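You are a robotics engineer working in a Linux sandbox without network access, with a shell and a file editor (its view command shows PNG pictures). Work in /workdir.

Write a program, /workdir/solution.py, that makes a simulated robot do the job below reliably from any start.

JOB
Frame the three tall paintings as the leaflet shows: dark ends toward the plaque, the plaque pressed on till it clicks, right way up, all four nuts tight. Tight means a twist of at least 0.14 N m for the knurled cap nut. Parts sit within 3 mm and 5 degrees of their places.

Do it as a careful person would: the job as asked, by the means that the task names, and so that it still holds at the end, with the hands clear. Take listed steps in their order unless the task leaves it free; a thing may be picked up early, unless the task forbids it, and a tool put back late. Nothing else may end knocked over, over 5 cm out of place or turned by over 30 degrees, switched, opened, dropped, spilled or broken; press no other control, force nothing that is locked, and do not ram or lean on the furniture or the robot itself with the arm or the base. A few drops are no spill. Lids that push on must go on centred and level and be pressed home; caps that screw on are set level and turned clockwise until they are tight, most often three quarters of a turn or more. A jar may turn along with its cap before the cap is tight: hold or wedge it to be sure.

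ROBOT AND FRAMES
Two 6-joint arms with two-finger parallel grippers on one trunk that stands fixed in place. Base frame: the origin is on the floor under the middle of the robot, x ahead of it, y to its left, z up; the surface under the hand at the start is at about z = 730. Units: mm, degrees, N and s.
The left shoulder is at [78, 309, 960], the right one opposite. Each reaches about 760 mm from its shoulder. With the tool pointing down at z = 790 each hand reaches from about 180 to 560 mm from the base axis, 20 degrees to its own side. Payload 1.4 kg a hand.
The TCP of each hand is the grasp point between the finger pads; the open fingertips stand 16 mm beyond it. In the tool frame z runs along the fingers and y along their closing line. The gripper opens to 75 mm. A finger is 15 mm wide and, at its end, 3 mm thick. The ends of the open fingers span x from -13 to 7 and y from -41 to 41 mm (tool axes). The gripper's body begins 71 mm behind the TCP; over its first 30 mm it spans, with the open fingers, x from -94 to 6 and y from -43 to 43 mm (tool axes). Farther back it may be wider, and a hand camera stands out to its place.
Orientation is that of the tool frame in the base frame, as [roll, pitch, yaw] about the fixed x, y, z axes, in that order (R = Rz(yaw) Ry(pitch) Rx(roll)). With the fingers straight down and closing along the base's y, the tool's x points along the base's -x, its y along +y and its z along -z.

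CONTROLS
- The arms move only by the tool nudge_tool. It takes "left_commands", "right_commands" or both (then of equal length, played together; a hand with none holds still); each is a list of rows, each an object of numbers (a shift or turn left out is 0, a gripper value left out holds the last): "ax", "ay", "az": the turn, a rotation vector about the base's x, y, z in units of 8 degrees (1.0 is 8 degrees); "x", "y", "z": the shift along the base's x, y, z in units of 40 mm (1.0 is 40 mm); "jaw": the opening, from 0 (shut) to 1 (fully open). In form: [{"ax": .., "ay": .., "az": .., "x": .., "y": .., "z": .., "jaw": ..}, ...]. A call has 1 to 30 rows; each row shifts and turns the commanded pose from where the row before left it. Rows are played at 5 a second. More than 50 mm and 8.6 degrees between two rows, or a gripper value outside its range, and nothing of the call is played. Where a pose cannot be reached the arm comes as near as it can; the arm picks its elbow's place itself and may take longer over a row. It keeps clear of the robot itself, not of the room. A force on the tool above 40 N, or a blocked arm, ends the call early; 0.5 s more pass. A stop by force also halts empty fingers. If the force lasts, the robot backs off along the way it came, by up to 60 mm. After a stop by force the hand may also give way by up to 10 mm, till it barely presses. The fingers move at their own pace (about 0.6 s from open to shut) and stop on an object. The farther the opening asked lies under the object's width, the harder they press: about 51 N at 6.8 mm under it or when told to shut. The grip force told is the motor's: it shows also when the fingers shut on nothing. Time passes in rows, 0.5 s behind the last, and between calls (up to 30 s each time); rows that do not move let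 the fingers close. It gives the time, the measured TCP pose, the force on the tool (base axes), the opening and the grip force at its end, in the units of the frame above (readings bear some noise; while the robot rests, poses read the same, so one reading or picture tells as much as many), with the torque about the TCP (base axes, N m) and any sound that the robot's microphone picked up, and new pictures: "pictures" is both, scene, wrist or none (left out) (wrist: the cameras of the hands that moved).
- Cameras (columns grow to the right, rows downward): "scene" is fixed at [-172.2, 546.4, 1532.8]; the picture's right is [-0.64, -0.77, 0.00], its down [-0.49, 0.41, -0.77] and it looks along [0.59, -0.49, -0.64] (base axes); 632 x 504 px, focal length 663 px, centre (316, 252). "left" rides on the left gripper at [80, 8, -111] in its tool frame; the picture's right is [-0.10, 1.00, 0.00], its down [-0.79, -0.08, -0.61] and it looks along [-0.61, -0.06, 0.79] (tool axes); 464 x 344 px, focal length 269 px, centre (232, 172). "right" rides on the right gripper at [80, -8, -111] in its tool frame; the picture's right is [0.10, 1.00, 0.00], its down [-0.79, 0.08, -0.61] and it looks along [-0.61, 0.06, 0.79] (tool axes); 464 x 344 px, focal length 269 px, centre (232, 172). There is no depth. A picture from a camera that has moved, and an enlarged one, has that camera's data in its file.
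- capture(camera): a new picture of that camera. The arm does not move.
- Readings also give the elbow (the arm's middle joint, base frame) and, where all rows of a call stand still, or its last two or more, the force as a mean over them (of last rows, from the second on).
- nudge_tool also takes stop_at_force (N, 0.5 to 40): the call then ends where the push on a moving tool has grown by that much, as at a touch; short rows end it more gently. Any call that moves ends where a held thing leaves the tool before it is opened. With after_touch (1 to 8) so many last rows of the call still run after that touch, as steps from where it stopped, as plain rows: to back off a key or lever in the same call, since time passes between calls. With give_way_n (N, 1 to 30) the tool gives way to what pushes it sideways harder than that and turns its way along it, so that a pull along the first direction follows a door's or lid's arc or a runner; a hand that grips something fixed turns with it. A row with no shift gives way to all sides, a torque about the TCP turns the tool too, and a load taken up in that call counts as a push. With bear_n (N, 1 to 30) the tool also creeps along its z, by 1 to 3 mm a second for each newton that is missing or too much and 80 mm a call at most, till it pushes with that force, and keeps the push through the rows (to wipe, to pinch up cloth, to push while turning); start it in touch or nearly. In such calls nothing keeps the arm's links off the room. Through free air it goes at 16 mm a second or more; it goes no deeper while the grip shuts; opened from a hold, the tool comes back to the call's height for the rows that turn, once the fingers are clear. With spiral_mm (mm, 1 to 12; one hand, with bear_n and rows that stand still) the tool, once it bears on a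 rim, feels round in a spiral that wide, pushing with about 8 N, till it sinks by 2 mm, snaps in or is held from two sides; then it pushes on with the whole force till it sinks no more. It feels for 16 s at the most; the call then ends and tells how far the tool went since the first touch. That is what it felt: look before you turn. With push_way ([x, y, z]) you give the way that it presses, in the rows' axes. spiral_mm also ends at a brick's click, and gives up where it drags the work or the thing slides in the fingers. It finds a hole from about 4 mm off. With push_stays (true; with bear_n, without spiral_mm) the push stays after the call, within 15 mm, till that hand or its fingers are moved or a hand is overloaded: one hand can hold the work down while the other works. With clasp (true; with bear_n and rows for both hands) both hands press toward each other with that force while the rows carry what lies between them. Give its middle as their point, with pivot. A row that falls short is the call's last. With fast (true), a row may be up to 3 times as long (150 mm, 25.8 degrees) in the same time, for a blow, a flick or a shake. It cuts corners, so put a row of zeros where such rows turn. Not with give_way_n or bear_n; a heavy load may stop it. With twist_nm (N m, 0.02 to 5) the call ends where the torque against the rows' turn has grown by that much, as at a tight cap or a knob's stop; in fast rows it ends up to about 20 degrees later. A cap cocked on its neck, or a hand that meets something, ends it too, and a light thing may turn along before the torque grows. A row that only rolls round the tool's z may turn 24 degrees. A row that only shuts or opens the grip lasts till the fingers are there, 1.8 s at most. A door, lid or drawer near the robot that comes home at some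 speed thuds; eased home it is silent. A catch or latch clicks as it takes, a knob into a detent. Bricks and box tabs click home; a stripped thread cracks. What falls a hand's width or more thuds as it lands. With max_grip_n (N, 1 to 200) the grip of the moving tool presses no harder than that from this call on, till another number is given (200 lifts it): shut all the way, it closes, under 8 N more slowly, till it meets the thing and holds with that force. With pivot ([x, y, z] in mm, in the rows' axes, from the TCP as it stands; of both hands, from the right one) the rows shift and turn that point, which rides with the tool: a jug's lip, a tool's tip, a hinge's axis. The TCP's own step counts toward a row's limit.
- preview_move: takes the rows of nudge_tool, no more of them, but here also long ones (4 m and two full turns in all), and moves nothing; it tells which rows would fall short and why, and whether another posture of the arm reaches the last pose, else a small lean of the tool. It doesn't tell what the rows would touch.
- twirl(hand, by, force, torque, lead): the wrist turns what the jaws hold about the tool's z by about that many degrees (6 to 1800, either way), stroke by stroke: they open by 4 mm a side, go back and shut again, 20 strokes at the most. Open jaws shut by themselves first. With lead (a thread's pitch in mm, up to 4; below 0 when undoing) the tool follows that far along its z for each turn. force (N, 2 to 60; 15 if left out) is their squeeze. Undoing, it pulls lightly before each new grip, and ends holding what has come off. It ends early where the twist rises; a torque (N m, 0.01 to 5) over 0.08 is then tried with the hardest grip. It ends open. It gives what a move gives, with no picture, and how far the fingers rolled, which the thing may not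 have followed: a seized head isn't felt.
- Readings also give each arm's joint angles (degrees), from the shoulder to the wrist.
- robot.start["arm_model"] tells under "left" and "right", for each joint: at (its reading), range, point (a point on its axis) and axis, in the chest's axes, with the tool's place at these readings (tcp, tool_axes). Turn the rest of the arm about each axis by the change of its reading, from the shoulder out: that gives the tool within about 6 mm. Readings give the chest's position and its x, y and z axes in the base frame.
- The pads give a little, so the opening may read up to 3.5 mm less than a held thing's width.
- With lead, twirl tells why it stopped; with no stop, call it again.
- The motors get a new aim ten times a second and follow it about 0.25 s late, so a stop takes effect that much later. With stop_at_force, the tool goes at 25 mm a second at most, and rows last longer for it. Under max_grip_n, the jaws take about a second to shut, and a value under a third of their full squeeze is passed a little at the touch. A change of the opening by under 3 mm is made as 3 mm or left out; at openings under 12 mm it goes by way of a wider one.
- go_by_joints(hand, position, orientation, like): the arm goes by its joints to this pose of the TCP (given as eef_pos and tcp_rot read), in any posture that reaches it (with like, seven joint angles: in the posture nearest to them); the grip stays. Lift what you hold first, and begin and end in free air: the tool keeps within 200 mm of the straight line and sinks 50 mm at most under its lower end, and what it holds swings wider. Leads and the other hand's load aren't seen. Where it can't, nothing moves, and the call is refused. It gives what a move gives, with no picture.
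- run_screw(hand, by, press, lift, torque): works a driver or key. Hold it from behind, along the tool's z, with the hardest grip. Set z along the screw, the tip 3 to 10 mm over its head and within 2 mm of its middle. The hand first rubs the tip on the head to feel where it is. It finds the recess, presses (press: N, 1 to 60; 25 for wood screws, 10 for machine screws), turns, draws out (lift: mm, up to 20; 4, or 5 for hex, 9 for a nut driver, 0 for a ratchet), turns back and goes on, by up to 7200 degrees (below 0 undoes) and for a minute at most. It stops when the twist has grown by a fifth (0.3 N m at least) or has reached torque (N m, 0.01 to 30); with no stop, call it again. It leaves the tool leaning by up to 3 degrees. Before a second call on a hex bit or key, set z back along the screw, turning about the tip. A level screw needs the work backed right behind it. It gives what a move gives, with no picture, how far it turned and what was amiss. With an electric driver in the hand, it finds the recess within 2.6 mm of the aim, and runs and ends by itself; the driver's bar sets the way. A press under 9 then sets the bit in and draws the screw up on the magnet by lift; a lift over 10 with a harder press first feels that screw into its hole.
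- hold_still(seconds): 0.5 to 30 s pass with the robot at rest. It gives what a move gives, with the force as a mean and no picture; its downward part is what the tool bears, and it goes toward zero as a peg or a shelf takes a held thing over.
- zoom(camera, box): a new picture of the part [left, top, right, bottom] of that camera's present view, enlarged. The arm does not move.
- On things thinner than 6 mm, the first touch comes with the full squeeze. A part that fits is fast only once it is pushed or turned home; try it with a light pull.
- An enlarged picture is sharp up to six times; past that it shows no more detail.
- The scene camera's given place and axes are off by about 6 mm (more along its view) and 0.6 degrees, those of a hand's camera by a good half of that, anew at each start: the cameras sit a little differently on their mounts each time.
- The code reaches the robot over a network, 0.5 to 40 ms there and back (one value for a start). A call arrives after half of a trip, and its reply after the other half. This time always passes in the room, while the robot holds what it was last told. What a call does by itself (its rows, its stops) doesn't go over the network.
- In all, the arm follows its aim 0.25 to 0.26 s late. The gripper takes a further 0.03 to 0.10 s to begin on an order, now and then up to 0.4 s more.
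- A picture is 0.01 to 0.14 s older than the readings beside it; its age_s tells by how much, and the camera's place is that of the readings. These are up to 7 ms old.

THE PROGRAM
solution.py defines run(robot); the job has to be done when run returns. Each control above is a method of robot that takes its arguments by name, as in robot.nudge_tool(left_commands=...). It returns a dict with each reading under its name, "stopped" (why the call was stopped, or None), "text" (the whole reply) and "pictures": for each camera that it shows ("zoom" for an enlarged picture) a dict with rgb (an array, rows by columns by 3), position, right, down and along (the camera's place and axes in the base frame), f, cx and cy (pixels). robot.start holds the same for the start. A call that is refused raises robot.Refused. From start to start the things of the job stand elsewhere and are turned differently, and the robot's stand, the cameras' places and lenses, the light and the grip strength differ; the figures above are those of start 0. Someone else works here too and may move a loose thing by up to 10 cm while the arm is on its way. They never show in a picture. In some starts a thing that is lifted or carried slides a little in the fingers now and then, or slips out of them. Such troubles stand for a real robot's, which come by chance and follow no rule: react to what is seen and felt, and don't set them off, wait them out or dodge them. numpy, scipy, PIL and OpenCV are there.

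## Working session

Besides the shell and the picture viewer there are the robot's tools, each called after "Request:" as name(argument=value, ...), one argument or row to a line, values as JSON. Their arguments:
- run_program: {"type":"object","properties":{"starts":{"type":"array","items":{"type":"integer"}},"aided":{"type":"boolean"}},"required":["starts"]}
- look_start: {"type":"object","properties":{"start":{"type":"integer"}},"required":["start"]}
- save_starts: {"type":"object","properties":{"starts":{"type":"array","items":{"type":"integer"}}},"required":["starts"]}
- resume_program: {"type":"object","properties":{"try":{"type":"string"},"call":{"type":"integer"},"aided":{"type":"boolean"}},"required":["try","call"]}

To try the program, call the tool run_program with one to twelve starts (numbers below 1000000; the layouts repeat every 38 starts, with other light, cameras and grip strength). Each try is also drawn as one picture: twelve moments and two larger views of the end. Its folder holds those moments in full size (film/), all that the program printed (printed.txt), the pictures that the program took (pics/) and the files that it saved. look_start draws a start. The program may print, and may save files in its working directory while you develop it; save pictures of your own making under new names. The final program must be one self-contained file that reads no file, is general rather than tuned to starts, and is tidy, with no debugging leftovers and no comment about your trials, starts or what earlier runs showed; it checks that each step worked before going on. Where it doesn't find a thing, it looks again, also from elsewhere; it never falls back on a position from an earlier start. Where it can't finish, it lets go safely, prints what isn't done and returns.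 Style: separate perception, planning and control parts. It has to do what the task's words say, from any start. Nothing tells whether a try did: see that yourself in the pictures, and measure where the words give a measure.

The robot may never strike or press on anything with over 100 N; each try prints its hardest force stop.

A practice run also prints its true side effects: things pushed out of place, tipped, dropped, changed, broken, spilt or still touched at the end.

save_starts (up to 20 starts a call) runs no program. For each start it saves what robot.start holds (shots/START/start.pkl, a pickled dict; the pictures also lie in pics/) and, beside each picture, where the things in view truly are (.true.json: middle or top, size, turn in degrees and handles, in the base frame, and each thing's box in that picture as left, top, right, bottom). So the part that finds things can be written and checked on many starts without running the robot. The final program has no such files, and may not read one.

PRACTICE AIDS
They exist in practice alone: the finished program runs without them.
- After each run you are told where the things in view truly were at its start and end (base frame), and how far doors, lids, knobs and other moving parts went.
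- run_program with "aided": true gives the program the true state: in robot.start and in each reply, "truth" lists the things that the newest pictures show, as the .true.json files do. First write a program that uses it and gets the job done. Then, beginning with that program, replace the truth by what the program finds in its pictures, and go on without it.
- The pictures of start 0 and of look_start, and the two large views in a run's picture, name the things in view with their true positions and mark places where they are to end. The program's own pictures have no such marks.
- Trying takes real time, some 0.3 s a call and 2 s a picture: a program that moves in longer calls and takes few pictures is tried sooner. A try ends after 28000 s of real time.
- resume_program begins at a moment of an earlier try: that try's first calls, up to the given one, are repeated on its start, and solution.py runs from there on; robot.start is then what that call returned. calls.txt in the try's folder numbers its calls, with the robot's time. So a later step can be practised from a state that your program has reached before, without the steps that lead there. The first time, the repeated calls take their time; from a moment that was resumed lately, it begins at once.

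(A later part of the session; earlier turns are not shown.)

View /workdir/v/a.png

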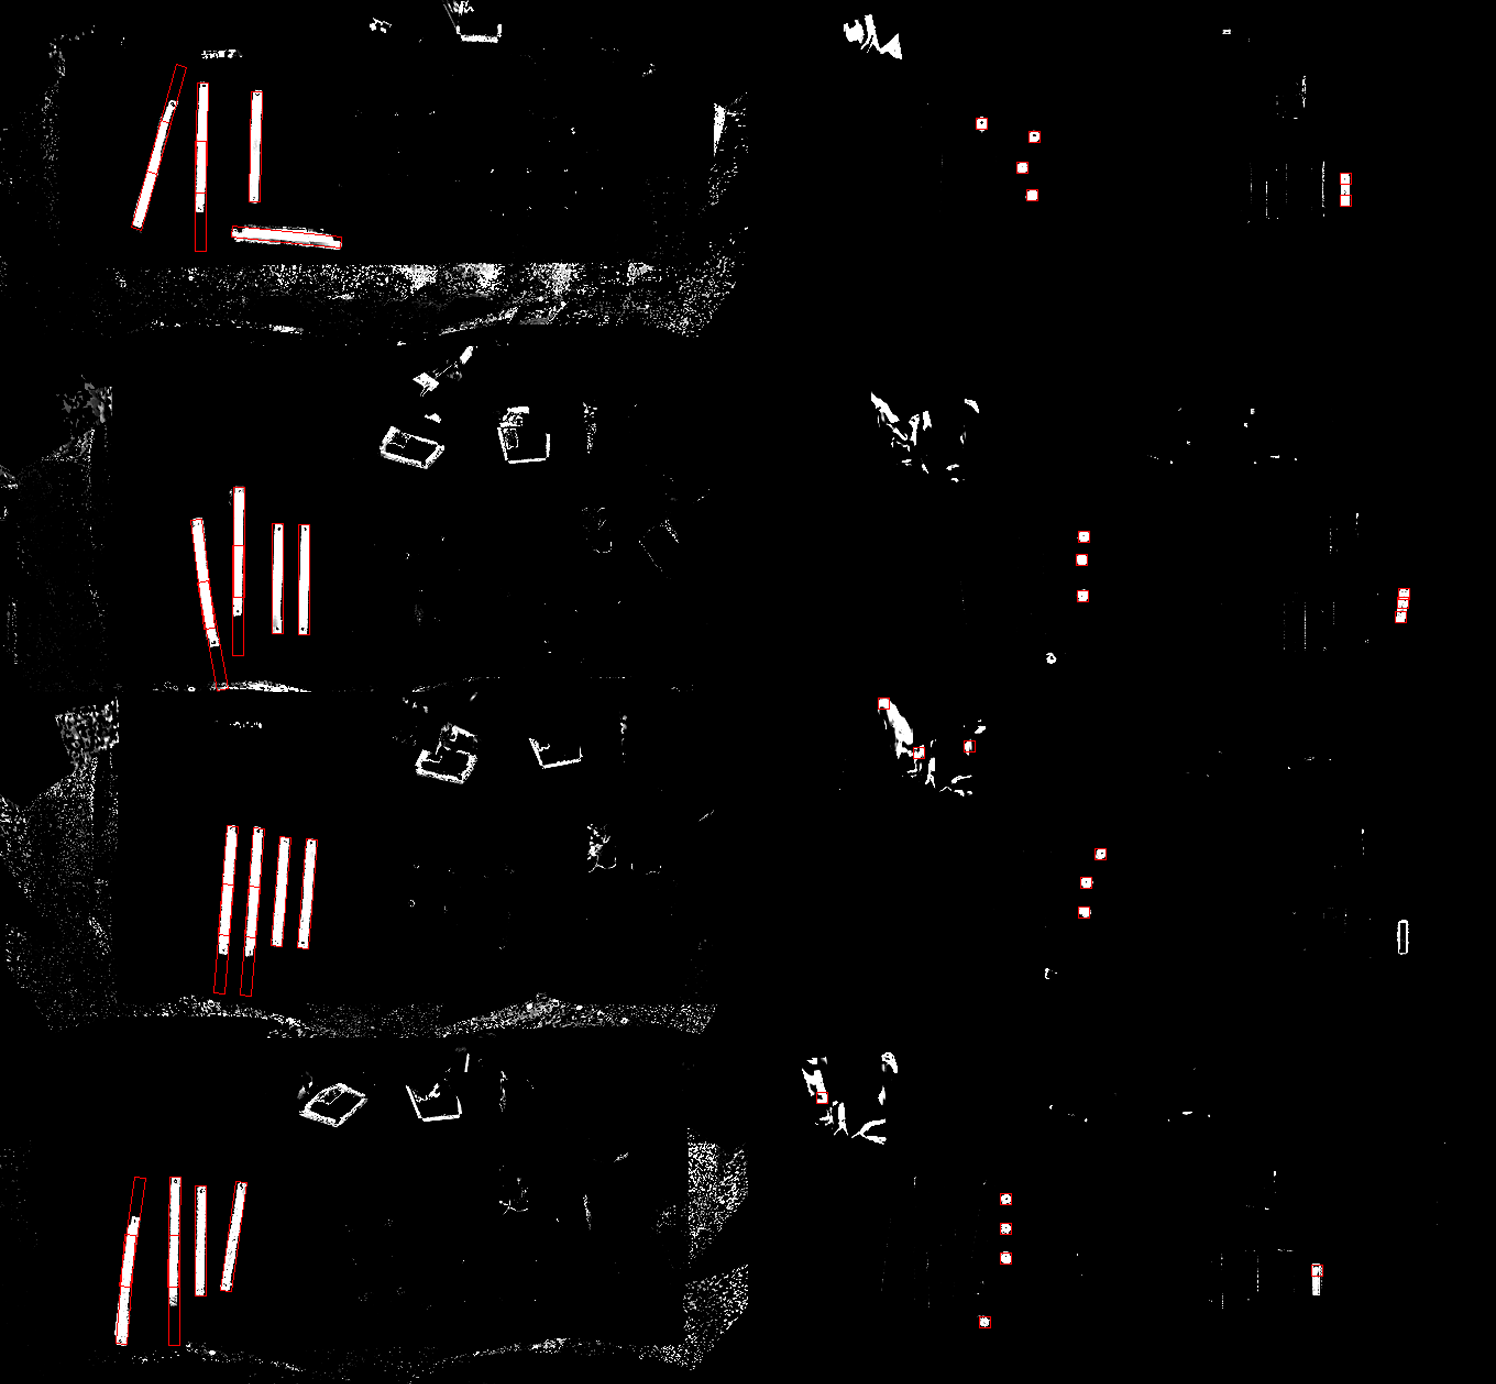

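```bash
cd /workdir && ls && wc -l src/*.py
```

```text
an1.py
an10.py
an11.py
an12.py
an13.py
an14.py
an15.py
an16.py
an17.py
an18.py
an19.py
an2.py
an20.py
an21.py
an22.py
an3.py
an4.py
an5.py
an5b.py
an6.py
an7.py
an8.py
an9.py
cal.pkl
dev.py
devp.py
fake.py
fits.pkl
fits2.pkl
fits3.pkl
kin0.py
mont.py
pics
plot.py
runs
shots
solution.py
src
start0
truth.py
v
  141 src/a_geom.py
  180 src/b_shapes.py
  126 src/c_track.py
  175 src/d_world.py
   56 src/dev_fit.py
   17 src/dev_rec.py
  188 src/e_find.py
   46 src/exp2.py
   46 src/exp3.py
   43 src/exp4.py
   53 src/exp5.py
   33 src/exp6.py
 1104 total
```

```bash
cd /workdir && cat src/a_geom.py src/b_shapes.py
```

```text
import copy
import itertools
from typing import NamedTuple

import cv2
import numpy as np
from scipy.linalg import block_diag
from scipy.spatial.transform import Rotation

# ======================================================================
# Geometry helpers. Poses are 4x4 matrices; lengths in mm, angles in degrees.
# ======================================================================

EX, EY, EZ = np.eye(3)


def unit(v):
    return np.asarray(v, float) / np.linalg.norm(v)


def wrap(angle, period=360.0):
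    return (angle + period / 2) % period - period / 2


def rot(vector):
    """Rotation matrix of a rotation vector."""
    return cv2.Rodrigues(np.radians(np.asarray(vector, float)))[0]


def rotvec(R):
    return Rotation.from_matrix(R).as_rotvec(degrees=True)


def pose(p=(0, 0, 0), R=None):
    T = np.eye(4)
    T[:3, 3] = p
    if R is not None:
        T[:3, :3] = R
    return T


def flat_pose(x, y, z, yaw=0.0):
    return pose((x, y, z), rot(EZ * yaw))


def inv(T):
    return pose(-T[:3, :3].T @ T[:3, 3], T[:3, :3].T)


def apply(T, points):
    return np.asarray(points, float) @ T[:3, :3].T + T[:3, 3]


def moved(T, step):
    """T shifted by step[:3] and turned about its own origin by step[3:], in the outer axes."""
    return pose(T[:3, 3] + step[:3], rot(step[3:]) @ T[:3, :3])


def step_between(A, B):
    """The step for which moved(A, step) is B."""
    return np.r_[B[:3, 3] - A[:3, 3], rotvec(B[:3, :3] @ A[:3, :3].T)]


def shifted(T, shift):
    return pose(T[:3, 3] + shift, T[:3, :3])


def raised(T, height):
    return shifted(T, EZ * height)


def yaw_of(T):
    return np.degrees(np.arctan2(T[1, 0], T[0, 0]))


def tilt_of(T):
    return np.degrees(np.arccos(np.clip(T[2, 2], -1, 1)))


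# ======================================================================
# Arm kinematics. Joint 1 and joint 6 count anticlockwise seen from above for both arms.
# ======================================================================

BASES = {'left': np.array([60.0, 300.0, 960.0]), 'right': np.array([60.0, -300.0, 960.0])}
SHOULDER_OUT, UPPER_ARM, WRIST_DROP = 20.0, 264.0, 74.0
FOREARM, FOREARM_BEND = np.hypot(245.0, 60.0), np.degrees(np.arctan2(60.0, 245.0))
WRIST_IN_TOOL = np.array([-44.0, 0.0, -166.3])
TOOL_DOWN = np.diag([-1.0, 1.0, -1.0])
JOINT_LOW = np.array([-100.0, -40.0, 22.0, -84.0, -80.0, -115.0])
JOINT_HIGH = np.array([100.0, 110.0, 170.0, 84.0, 80.0, 115.0])


def joint_axes(hand, q):
    """A point on each joint's axis, the axes, and the TCP's orientation."""
    upper, fore, last = np.radians([q[1], q[1] + q[2] - FOREARM_BEND, q[1] + q[2] + q[3]])
    links = [(0, 0, 0), (SHOULDER_OUT, 0, 0)]
    links += [(length * np.sin(a), 0, length * np.cos(a))
              for length, a in ((UPPER_ARM, upper), (FOREARM, fore), (WRIST_DROP, last))]
    swing = rot(EZ * q[0])
    pitched = swing @ rot(EY * (q[1] + q[2] + q[3] - 180))
    rolled = pitched @ rot(EX * q[4])
    points = BASES[hand] + np.cumsum(links + [(0, 0, 0)], axis=0) @ swing.T
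    axes = np.array([EZ, swing[:, 1], swing[:, 1], swing[:, 1], pitched[:, 0], rolled[:, 2]])
    return points, axes, rolled @ rot(EZ * q[5]) @ TOOL_DOWN


def forward(hand, q):
    """Pose of the TCP at the joint angles q."""
    points, _, R = joint_axes(hand, q)
    return pose(points[5] - R @ WRIST_IN_TOOL, R)


def inverse(hand, T):
    """Joint angles for the TCP pose T (elbow up), or None beyond the arm's length."""
    w = apply(T, WRIST_IN_TOOL) - BASES[hand]
    swing = np.degrees(np.arctan2(w[1], w[0]))
    M = rot(EZ * -swing) @ T[:3, :3] @ TOOL_DOWN
    side = np.degrees(np.arcsin(np.clip(-M[1, 2], -1, 1)))
    last = np.degrees(np.arctan2(M[0, 2], M[2, 2])) + 180
    spin = np.degrees(np.arctan2(M[1, 0], M[1, 1]))
    r = np.hypot(w[0], w[1]) - SHOULDER_OUT - WRIST_DROP * np.sin(np.radians(last))
    z = w[2] - WRIST_DROP * np.cos(np.radians(last))
    c = (r * r + z * z - UPPER_ARM ** 2 - FOREARM ** 2) / (2 * UPPER_ARM * FOREARM)
    if abs(c) > 1:
        return None
    bend = np.arccos(c)
    upper = np.degrees(np.arctan2(r, z) - np.arctan2(FOREARM * np.sin(bend), UPPER_ARM + FOREARM * c))
    elbow = np.degrees(bend) + FOREARM_BEND
    return np.array([swing, upper, elbow, last - upper - elbow, side, spin])


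def joint_margin(hand, T):
    """Degrees left to the nearest joint limit; negative where the pose is out of reach."""
    q = inverse(hand, T)
    return -99.0 if q is None else float(np.minimum(q - JOINT_LOW, JOINT_HIGH - q).min())


def jacobian(hand, q):
    """The TCP's step for one degree of each joint, in columns."""
    points, axes, R = joint_axes(hand, q)
    return np.c_[np.radians(np.cross(axes, points[5] - R @ WRIST_IN_TOOL - points)), axes].T

# ======================================================================
# Shapes of the parts. Each part's origin is the middle of its underside, x along its length.
# ======================================================================


class Shape:
    """Convex solids, which hide what lies behind them, and the edges that show in a picture."""

    def __init__(self, size):
        self.size = np.array(size, float)
        self.normals, self.offsets = np.zeros((0, 8, 3)), np.zeros((0, 8))
        self.points, self.tangents = np.zeros((0, 3)), np.zeros((0, 3))
        self.turned = []

    def solid(self, normals, offsets):
        order = np.arange(8) % len(offsets)
        self.normals = np.concatenate([self.normals, [np.asarray(normals, float)[order]]])
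        self.offsets = np.concatenate([self.offsets, [np.asarray(offsets, float)[order]]])

    def box(self, low, high):
        self.solid(np.r_[np.eye(3), -np.eye(3)], np.r_[high, -np.array(low)])

    def line(self, a, b, spacing):
        a, b = np.array(a, float), np.array(b, float)
        n = max(1, round(np.linalg.norm(b - a) / spacing))
        self.points = np.r_[self.points, a + np.outer((np.arange(n) + 0.5) / n, b - a)]
        self.tangents = np.r_[self.tangents, np.tile(unit(b - a), (n, 1))]

    def loop(self, corners, spacing):
        for a, b in zip(corners, np.roll(corners, -1, axis=0)):
            self.line(a, b, spacing)

    def ring(self, x, y, z, radius, n=10):
        a = np.arange(n) * 2 * np.pi / n
        self.points = np.r_[self.points, np.c_[x + radius * np.cos(a), y + radius * np.sin(a), np.full(n, z)]]
        self.tangents = np.r_[self.tangents, np.c_[-np.sin(a), np.cos(a), np.zeros(n)]]

    def prism(self, outline, width, spacing):
        """Edges of an outline in x and z that is drawn out along y."""
        for y in (-width / 2, width / 2):
            self.loop([(x, y, z) for x, z in outline], spacing)
        for x, z in outline:
            self.line((x, -width / 2, z), (x, width / 2, z), min(spacing, 4))

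    def block(self, length, width, height, spacing):
        self.box((-length / 2, -width / 2, 0), (length / 2, width / 2, height))
        self.prism([(-length / 2, 0), (length / 2, 0), (length / 2, height), (-length / 2, height)], width, spacing)

    def post(self, x, y, low, high, radius, levels):
        """An upright cylinder; its two sides show at so many levels."""
        a = np.arange(6) * np.pi / 3
        normals = np.r_[np.c_[np.cos(a), np.sin(a), np.zeros(6)], [EZ, -EZ]]
        self.solid(normals, np.r_[normals[:6] @ (x, y, 0) + 0.87 * radius, high, -low])
        self.turned += [(x, y, low + (high - low) * (i + 0.5) / levels, radius, 0.0) for i in range(levels)]

    def edges(self, eye):
        """Edge points and their directions as seen from eye (in the shape's frame), hidden ones included."""
        if not self.turned:
            return self.points, self.tangents
        x, y, z, radius, slope = np.array(self.turned).T
        dx, dy = eye[0] - x, eye[1] - y
        c = (radius + slope * (eye[2] - z)) / np.maximum(np.hypot(dx, dy), 1e-6)
        shown = np.abs(c) < 1
        points, tangents = [self.points], [self.tangents]
        for side in (-1, 1):
            a = np.arctan2(dy, dx) + side * np.arccos(np.clip(c, -1, 1))
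            points.append(np.c_[x + radius * np.cos(a), y + radius * np.sin(a), z][shown])
            tangents.append(np.c_[slope * np.cos(a), slope * np.sin(a), np.ones(len(a))][shown])
        return np.concatenate(points), np.concatenate(tangents)

    def hides(self, points, eye, grow=-0.25):
        """Which points (in the shape's frame) have one of the solids between them and eye."""
        normals = self.normals.reshape(-1, 3)
        gap = (self.offsets.ravel() + grow - points @ normals.T).reshape(len(points), -1, 8)
        rate = ((eye - points) @ normals.T).reshape(gap.shape)
        rate[np.abs(rate) < 1e-9] = 1e-9
        t = gap / rate
        enter = np.where(rate < 0, t, 0).max(axis=2)
        leave = np.where(rate > 0, t, 1).min(axis=2)
        return (np.maximum(enter, 0) < leave).any(axis=1)

    def corners(self):
        return (np.array(list(itertools.product((-0.5, 0.5), (-0.5, 0.5), (0, 1)))) * self.size)


TABLE_Z, TRAY_TOP, BOARD_TOP = 730.0, 8.0, 10.0
COLUMNS, PEG_ROWS, PEG_TOP = (-64, 0, 64), (-25, 45), 20.0
PLAQUE_Y, PIN_TOP = -66.0, 17.0
STUD_X, STUD_Y, STUD_TOP = 110.0, 90.0, 44.0


def board_shape():
    shape = Shape((238, 198, BOARD_TOP))
    shape.box((-119, -99, 0), (119, 99, BOARD_TOP))
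    shape.prism([(-119, 2), (119, 2), (119, BOARD_TOP), (-119, BOARD_TOP)], 198, 6)
    for x, y in itertools.product(COLUMNS, PEG_ROWS):
        shape.post(x, y, BOARD_TOP, PEG_TOP - 1, 3.0, 3)
        shape.ring(x, y, PEG_TOP - 0.5, 2.6, 8)
    for x, y in itertools.product((-STUD_X, STUD_X), (-STUD_Y, STUD_Y)):
        shape.post(x, y, BOARD_TOP, STUD_TOP - 1, 2.75, 9)
        shape.ring(x, y, STUD_TOP - 0.5, 2.4, 8)
    for x in (-20, 20):
        shape.post(x, PLAQUE_Y, BOARD_TOP, PIN_TOP - 1.5, 2.4, 2)
    for a, b in ((28.3, 5.6), (29.7, 7.0)):
        shape.loop([(x, PLAQUE_Y + y, BOARD_TOP) for x, y in ((-a, -b), (a, -b), (a, b), (-a, b))], 6)
    return shape


def block_shape(size, spacing, holes=()):
    shape = Shape(size)
    shape.block(*size, spacing)
    for x in holes:
        shape.ring(x, 0, size[2], 3.45, 12)
    return shape


def rail_shape(length, tabs_low):
    shape = Shape((length, 18, 24))
    end, lap = length / 2, length / 2 - 18.5
    full, cut = (0, 24) if tabs_low else (24, 0)
    shape.box((-lap, -9, 0), (lap, 9, 24))
    shape.box((-end, -9, min(full, 12)), (end, 9, max(full, 12)))
    half = [(end, full), (end, 12), (lap, 12), (lap, cut)]
    shape.prism(half + [(-x, z) for x, z in half[::-1]], 18, 5)
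    for x in (9 - end, end - 9):
        shape.ring(x, 0, max(full, 12), 3.85, 12)
        shape.ring(x, 0, min(full, 12), 3.85, 12)
    return shape


def nut_shape():
    shape = Shape((19, 19, 16))
    shape.post(0, 0, 0, 11, 9.5, 5)
    shape.ring(0, 0, 0, 9.5, 24)
    shape.ring(0, 0, 0, 3.0, 10)
    shape.ring(0, 0, 11, 9.5, 24)
    for a in np.radians(np.arange(10, 90, 10)):
        shape.turned.append((0, 0, 11 + 5 * np.sin(a), 8.7 * np.cos(a), -8.7 / 5 * np.tan(a)))
    return shape


PAINTING = block_shape((120, 50, 16), 4)
SHAPES = {'board': board_shape(), 'cleat': block_shape((106, 36, 14), 4, (-35, 35)),
          'orange painting': PAINTING, 'pink painting': PAINTING, 'blue painting': PAINTING,
          'plaque': block_shape((60, 16, 14), 3), 'long rail': rail_shape(238, True),
          'short rail': rail_shape(198, False), 'nut': nut_shape()}

# The hand, in its tool frame. A finger's sections: height over the tip, back edge, thickness.
FINGER_TIP, FINGER_FRONT, FULL_OPENING = 16.0, 6.0, 75.0
FINGER_SECTIONS = np.array([(0, -8.5, 3.2), (28, -36.5, 8.2), (50, -58.5, 17.5), (68, -94.0, 24.0), (88, -94.0, 26.0)])
PALM = np.array(list(itertools.product((-94, 6), (-64, 64), (-64, -101))))
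HAND_BULK = np.array(list(itertools.product((-94, 6), (-75, 75), (-71, -150)))
                     + list(itertools.product((102,), (-20, 20), (-100, -134))))


def finger_sections(opening):
    """For each of the two fingers, the corners of its sections."""
    return np.array([[[(x, side * (opening / 2 + y), FINGER_TIP - up) for x in (back, FINGER_FRONT) for y in (0, thick)]
                      for up, back, thick in FINGER_SECTIONS] for side in (-1, 1)])


def open_hand_shape(hand):
    """The outline of the open hand as its own camera sees it."""
    shape = Shape((100, 120, 90))
    shape.box((-94, -43, -101), (-90, 43, -95))
    outline = [(6, 59.8, -45.5), (6, 45.7, -11.5), (6, 40.7, 15.8), (6, 38.0, 15.8), (-8.5, 38.4, 15.8), (-48.5, 41.2, -23.5)]
    for side in (-1, 1):
        corners = np.array(outline) * (1, side, 1)
        for a, b in zip(corners, corners[1:]):
            shape.line(a, b, 2)
    side = 1 if hand == 'left' else -1
    shape.line((6, 5 * side, -64), (6, 22 * side, -64), 2)
    return shape


def camera_in_tool(hand):
    side = 1 if hand == 'left' else -1
    R = rot(EZ * 5.6 * side) @ rot(EY * -37.7) @ rot(EZ * 90)
    return pose(rot(EZ * 5.6 * side) @ (80.8, -0.4 * side, -110.7), R)
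```

```bash
cd /workdir && cat src/c_track.py src/d_world.py
```

```text
# ======================================================================
# Perception: fitting a shape's edges to pictures
# ======================================================================


class View:
    """A wrist picture with the arm's state when it was taken. World.aim gives it its camera pose, T."""

    def __init__(self, hand, picture, joints, lag, opening):
        self.hand, self.joints, self.lag = hand, joints, lag
        self.rgb = np.asarray(picture['rgb'], np.float32)
        self.f, self.centre = picture['f'], np.array([picture['cx'], picture['cy']]) - 0.5
        self.size = np.array(self.rgb.shape[1::-1])
        self.T = camera_in_tool(hand)
        self.clear = np.ones(self.rgb.shape[:2], np.uint8)
        fingers = finger_sections(opening)
        for piece in [PALM] + [finger[k:k + 2].reshape(-1, 3) for finger in fingers for k in range(len(finger) - 1)]:
            cv2.fillConvexPoly(self.clear, cv2.convexHull(self.project(piece)[0].round().astype(np.int32)), 0)
        self.clear = cv2.erode(self.clear, np.ones((15, 15)))

    def project(self, points):
        c = (points - self.T[:3, 3]) @ self.T[:3, :3]
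        return self.centre + self.f * c[..., :2] / np.maximum(c[..., 2:], 1.0), c[..., 2]

    def shows(self, points):
        """Which points lie inside the picture and not behind the hand."""
        uv, depth = self.project(points)
        inside = ((uv >= 3) & (uv <= self.size - 4)).all(axis=-1) & (depth > 30)
        pixel = np.clip(uv, 0, self.size - 1).round().astype(int)
        return inside & (self.clear[pixel[..., 1], pixel[..., 0]] > 0)

    def sample(self, uv, image=None):
        uv = np.asarray(uv, np.float32)
        return cv2.remap(self.rgb if image is None else image, uv[..., 0], uv[..., 1], cv2.INTER_LINEAR,
                         borderMode=cv2.BORDER_REPLICATE)


def edge_candidates(view, uv, normal, reach, keep=4):
    """Offsets (pixels along normal) and strengths of the colour edges near the points uv."""
    steps = np.arange(-reach - 2, reach + 3)
    line = uv[:, None] + steps[:, None] * normal[:, None]
    tangent = (normal @ [[0, 1], [-1, 0]])[:, None]
    strips = [view.sample(line + k * tangent) for k in (-2, -1, 0, 1, 2)]
    profile = sum(strips) / 5
    across = np.linalg.norm(profile[:, 2:] - profile[:, :-2], axis=2) / 2
    along = np.linalg.norm(strips[4] + strips[3] - strips[1] - strips[0], axis=2)[:, 2:-2] / 6
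    before, here, after = across[:, :-2], across[:, 1:-1], across[:, 2:]
    floor = 2.0 + 0.035 * np.linalg.norm(profile, axis=2)[:, 2:-2]
    strength = np.where((here > before) & (here >= after), here ** 2 / (here ** 2 + floor ** 2 + 6 * along ** 2), 0)
    offset = steps[2:-2] + 0.5 * (before - after) / np.minimum(before - 2 * here + after, -1e-6)
    best = np.argsort(-strength, axis=1)[:, :keep]
    return np.take_along_axis(offset, best, 1), np.take_along_axis(strength, best, 1)


def unhidden(view, points, bodies):
    """Which points the view shows past the bodies, a list of (shape, pose)."""
    shown = view.shows(points)
    for shape, T in bodies:
        if shown.any():
            back = inv(T)
            shown[shown] = ~shape.hides(apply(back, points[shown]), apply(back, view.T[:3, 3]))
    return shown


def visible_edges(view, shape, T, others):
    """Pixels and picture normals of the shape's edge points, and how far a step of T moves them along these."""
    points, tangents = shape.edges(apply(inv(T), view.T[:3, 3]))
    points, tangents = apply(T, points), tangents @ T[:3, :3].T
    uv, depth = view.project(points)
    run = view.project(points + 0.1 * tangents)[0] - uv
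    length = np.linalg.norm(run, axis=1)
    keep = unhidden(view, points, [(shape, T)] + others) & (length * depth > 0.02 * view.f)
    normal = (run[keep] / length[keep, None]) @ [[0, -1], [1, 0]]
    slope = np.c_[normal, -(normal * (uv[keep] - view.centre)).sum(1) / view.f]
    gradient = slope * (view.f / depth[keep, None]) @ view.T[:3, :3].T
    return uv[keep], normal, np.c_[gradient, np.radians(np.cross(points[keep] - T[:3, 3], gradient))]


def settle(J, offset, strength, steps, pull, info, widths):
    """Moves each trial step towards the nearest agreement with the edges, through ever narrower tolerances."""
    outer = (J[:, :, None] * J[:, None]).reshape(len(J), 36)
    for width in widths:
        miss = offset[None] - (steps @ J.T)[:, :, None]
        share = strength * np.exp(-0.5 * (miss / width) ** 2)
        total = share.sum(2)
        weight = 0.5 / (total + 0.15) / width ** 2
        H = ((total * weight) @ outer).reshape(-1, 6, 6) + info
        b = ((share * miss).sum(2) * weight) @ J - (steps + pull) @ info
        steps = steps + np.linalg.solve(H, b[..., None])[..., 0]
    miss = offset[None] - (steps @ J.T)[:, :, None]
    return steps, (strength * np.exp(-0.5 * (miss / widths[-1]) ** 2)).max(2), H


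class Fit(NamedTuple):
    T: np.ndarray
    cov: np.ndarray
    match: float
    count: int


def fit_edges(views, shape, start, cov, others):
    """The pose near start, within about cov, at which the shape's edges lie on those in the views."""
    info, T = np.linalg.inv(cov), start
    for stage in range(3):
        edges = [(view, *visible_edges(view, shape, T, others)) for view in views]
        edges = [e for e in edges if len(e[1]) >= 6]
        if not edges:
            return Fit(start, cov, 0.0, 0)
        J = np.concatenate([e[3] for e in edges])
        doubt = np.sqrt(((J @ cov) * J).sum(1).max()) if stage == 0 else 0.0
        reach = int(np.clip(2.5 * doubt, 5, 45))
        found = [edge_candidates(view, uv, normal, reach, 4 if reach < 20 else 6) for view, uv, normal, _ in edges]
        offset, strength = (np.concatenate(part) for part in zip(*found))
        steps, widths = np.zeros((1, 6)), (1.5, 1, 1)
        if doubt > 1:
            trials = np.random.default_rng(0).multivariate_normal(np.zeros(6), cov, int(min(8 * doubt, 100)))
            steps, widths = np.r_[steps, trials], np.geomspace(np.clip(doubt / 2, 1.5, 6), 1.3, 8)
            few = slice(None, None, len(J) // 250 + 1)
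            J, offset, strength = J[few], offset[few], strength[few]
        pull = step_between(start, T)
        steps, match, H = settle(J, offset, strength, steps, pull, info, widths)
        best = (match.sum(1) - 0.5 * (((steps + pull) @ info) * (steps + pull)).sum(1)).argmax()
        T = moved(T, steps[best])
    return Fit(T, np.linalg.inv(H[best]), float(match[best].mean()), len(J))


# ======================================================================
# Perception: one Kalman filter over the errors of both arms and the poses of all things
# ======================================================================

# A joint's error has four causes: a fixed offset, sag under the hand's weight, give under the motor's torque and a
# rest that is new at each pose. Usual values and spreads, in degrees:
JOINT_ERRORS = np.array([(0, 0.4, 0, 0, 0, 0), (0, 0, 0.15, 0.5, 0.1, 0),
                         (-0.29, -0.07, -0.04, -0.1, -0.25, -0.14), (0, 0, 0, 0, 0, 0)])
JOINT_SPREAD = np.array([(1.2, 2, 2.8, 2.8, 2, 3), (0.01, 0.2, 0.25, 0.4, 0.3, 0.01),
                         (0.12, 0.04, 0.08, 0.07, 0.1, 0.07), (0.08, 0.07, 0.07, 0.1, 0.1, 0.1)])
STAND_TILT = {'left': (0.27, -0.7, 0), 'right': (-0.27, -0.7, 0)}
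STAND_SPREAD = np.array([4.0, 3.0, 2.5, 0.25, 0.35, 0.01])
MOUNT_SPREAD = np.array([3.0, 3.0, 3.0, 0.3, 0.3, 0.3])


def lever(F, T):
    """Takes a step of the pose F into the step of the pose T that is fixed to it."""
    G = np.eye(6)
    G[:3, 3:] = np.radians(np.cross(np.eye(3), T[:3, 3] - F[:3, 3]).T)
    return G


def both(R):
    return np.kron(np.eye(2), R)


class Frame:
    """A pose that hangs on a parent: a hand, the board or, for None, the room."""

    def __init__(self, parent, local, columns):
        self.parent, self.local, self.columns = parent, local, columns

    def locate(self, n):
        F, G = self.parent.locate(n) if self.parent else (np.eye(4), np.zeros((6, n)))
        T = F @ self.local
        G = lever(F, T) @ G
        G[:, self.columns] += both(F[:3, :3])
        return T, G

    @property
    def T(self):
        return self.parent.T @ self.local if self.parent else self.local

    def correct(self, change):
        self.local = moved(self.local, change)


class Thing(Frame):
    def __init__(self, kind, local, columns):
        super().__init__(None, local, columns)
        self.kind, self.shape = kind, SHAPES[kind]


class Tool:
    """Where a hand truly is, given its arm's joint readings and how far these lag behind the command."""

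    def __init__(self, hand, stand, columns):
        self.hand, self.stand, self.columns = hand, stand, columns
        self.errors = JOINT_ERRORS.copy()
        self.joints, self.lag = np.zeros(6), np.zeros(6)

    def causes(self, q, lag):
        J = jacobian(self.hand, q)
        weight_at = forward(self.hand, q)[:3, :3] @ (-35, 0, -110)
        load = -(np.degrees(J[2]) + np.cross(J[3:].T, weight_at)[:, 2]) / 100
        return np.array([np.ones(6), load, np.clip(lag, -4, 4), np.ones(6)])

    def footing(self):
        return self.stand.T @ pose(-BASES[self.hand])

    def true_pose(self, q, lag):
        return self.footing() @ forward(self.hand, q + (self.errors * self.causes(q, lag)).sum(0))

    def reading_for(self, T, lag=np.zeros(6)):
        """The joint readings at which the hand truly has the pose T, or None."""
        q = inverse(self.hand, inv(self.footing()) @ T)
        return None if q is None else q - (self.errors * self.causes(q, lag)).sum(0)

    def locate(self, n):
        F, G = self.stand.locate(n)
        T, causes = self.T, self.causes(self.joints, self.lag)
        J = jacobian(self.hand, self.joints + (self.errors * causes).sum(0))
        G = lever(F, T) @ G
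        G[:, self.columns] = np.hstack([J * cause for cause in causes])
        return T, G

    @property
    def T(self):
        return self.true_pose(self.joints, self.lag)

    def correct(self, change):
        self.errors += change.reshape(4, 6)


class World:
    def __init__(self):
        self.cov = np.zeros((0, 0))
        self.stands = {hand: Frame(None, pose(BASES[hand], rot(STAND_TILT[hand])), self.allot(STAND_SPREAD))
                       for hand in BASES}
        self.tools = {hand: Tool(hand, stand, self.allot(JOINT_SPREAD.ravel())) for hand, stand in self.stands.items()}
        self.cameras = {hand: Frame(tool, camera_in_tool(hand), self.allot(MOUNT_SPREAD))
                        for hand, tool in self.tools.items()}
        self.things, self.casts = [], {}

    def allot(self, spread):
        n = len(self.cov)
        self.cov = block_diag(self.cov, np.diag(np.square(spread)))
        return np.arange(n, len(self.cov))

    def forget(self, columns, cov):
        self.cov[columns], self.cov[:, columns] = 0, 0
        self.cov[np.ix_(columns, columns)] = cov

    def add(self, kind, T, spread):
        self.things.append(Thing(kind, T, self.allot(spread)))
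        return self.things[-1]

    def put(self, thing, parent, local, spread):
        """Hangs thing on parent; spread is the doubt about its pose there, in its own axes."""
        thing.parent, thing.local = parent, local
        turn = both(local[:3, :3])
        self.forget(thing.columns, turn @ np.diag(np.square(spread)) @ turn.T)

    def loosen(self, thing, spread):
        turn = both(thing.local[:3, :3])
        self.cov[np.ix_(thing.columns, thing.columns)] += turn @ np.diag(np.square(spread)) @ turn.T

    def bodies(self, but=None):
        return [(thing.shape, thing.T) for thing in self.things if thing is not but]

    def fit_mount(self, views):
        """Finds the camera's place on a hand from the open fingers, which alone stay sharp in the mean of its views."""
        hand, camera = views[0].hand, self.cameras[views[0].hand]
        mean = copy.copy(views[0])
        mean.rgb, mean.T = np.mean([view.rgb for view in views], axis=0), camera_in_tool(hand)
        mean.clear = np.ones_like(mean.clear)
        G = lever(mean.T, np.eye(4))
        fit = fit_edges([mean], open_hand_shape(hand), np.eye(4), G @ np.diag(MOUNT_SPREAD ** 2) @ G.T, [])
        if fit.match > 0.55:
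            camera.local = inv(fit.T) @ mean.T
            G = np.linalg.inv(G)
            self.forget(camera.columns, G @ (fit.cov + np.diag([0.3, 0.15, 0.3, 0.1, 0.1, 0.1]) ** 2) @ G.T)

    def aim(self, view):
        tool = self.tools[view.hand]
        tool.errors[3] = 0
        view.T = tool.true_pose(view.joints, view.lag) @ self.cameras[view.hand].local
        return view

    def enter(self, view):
        """Makes view the one that the next observations come from."""
        tool = self.tools[view.hand]
        tool.joints, tool.lag, tool.errors[3] = view.joints, view.lag, 0
        self.forget(tool.columns[18:], np.diag(JOINT_SPREAD[3] ** 2))
        self.cov[tool.columns[:6], tool.columns[:6]] += 0.01 ** 2

    def observe(self, view, thing, least=0.4):
        """Fits thing in the entered view; a fit that matches at least so well corrects the filter."""
        n = len(self.cov)
        view.T, eye = self.cameras[view.hand].locate(n)
        T, G = thing.locate(n)
        G = G - lever(view.T, T) @ eye
        turn = np.degrees(0.25 / thing.shape.size[0])
        doubt = G @ self.cov @ G.T + np.diag(np.square([0.12, 0.12, 0.3, 2 * turn, 2 * turn, turn]))
        fit = fit_edges([view], thing.shape, T, doubt, self.bodies(thing))
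        if fit.match >= least and fit.count >= 12:
            gain = self.cov @ G.T @ np.linalg.inv(doubt)
            self.cov = self.cov - gain @ (doubt - fit.cov) @ gain.T
            self.cov = (self.cov + self.cov.T) / 2
            change = gain @ step_between(T, fit.T)
            for part in [*self.stands.values(), *self.tools.values(), *self.cameras.values(), *self.things]:
                part.correct(change[part.columns])
        return fit
```

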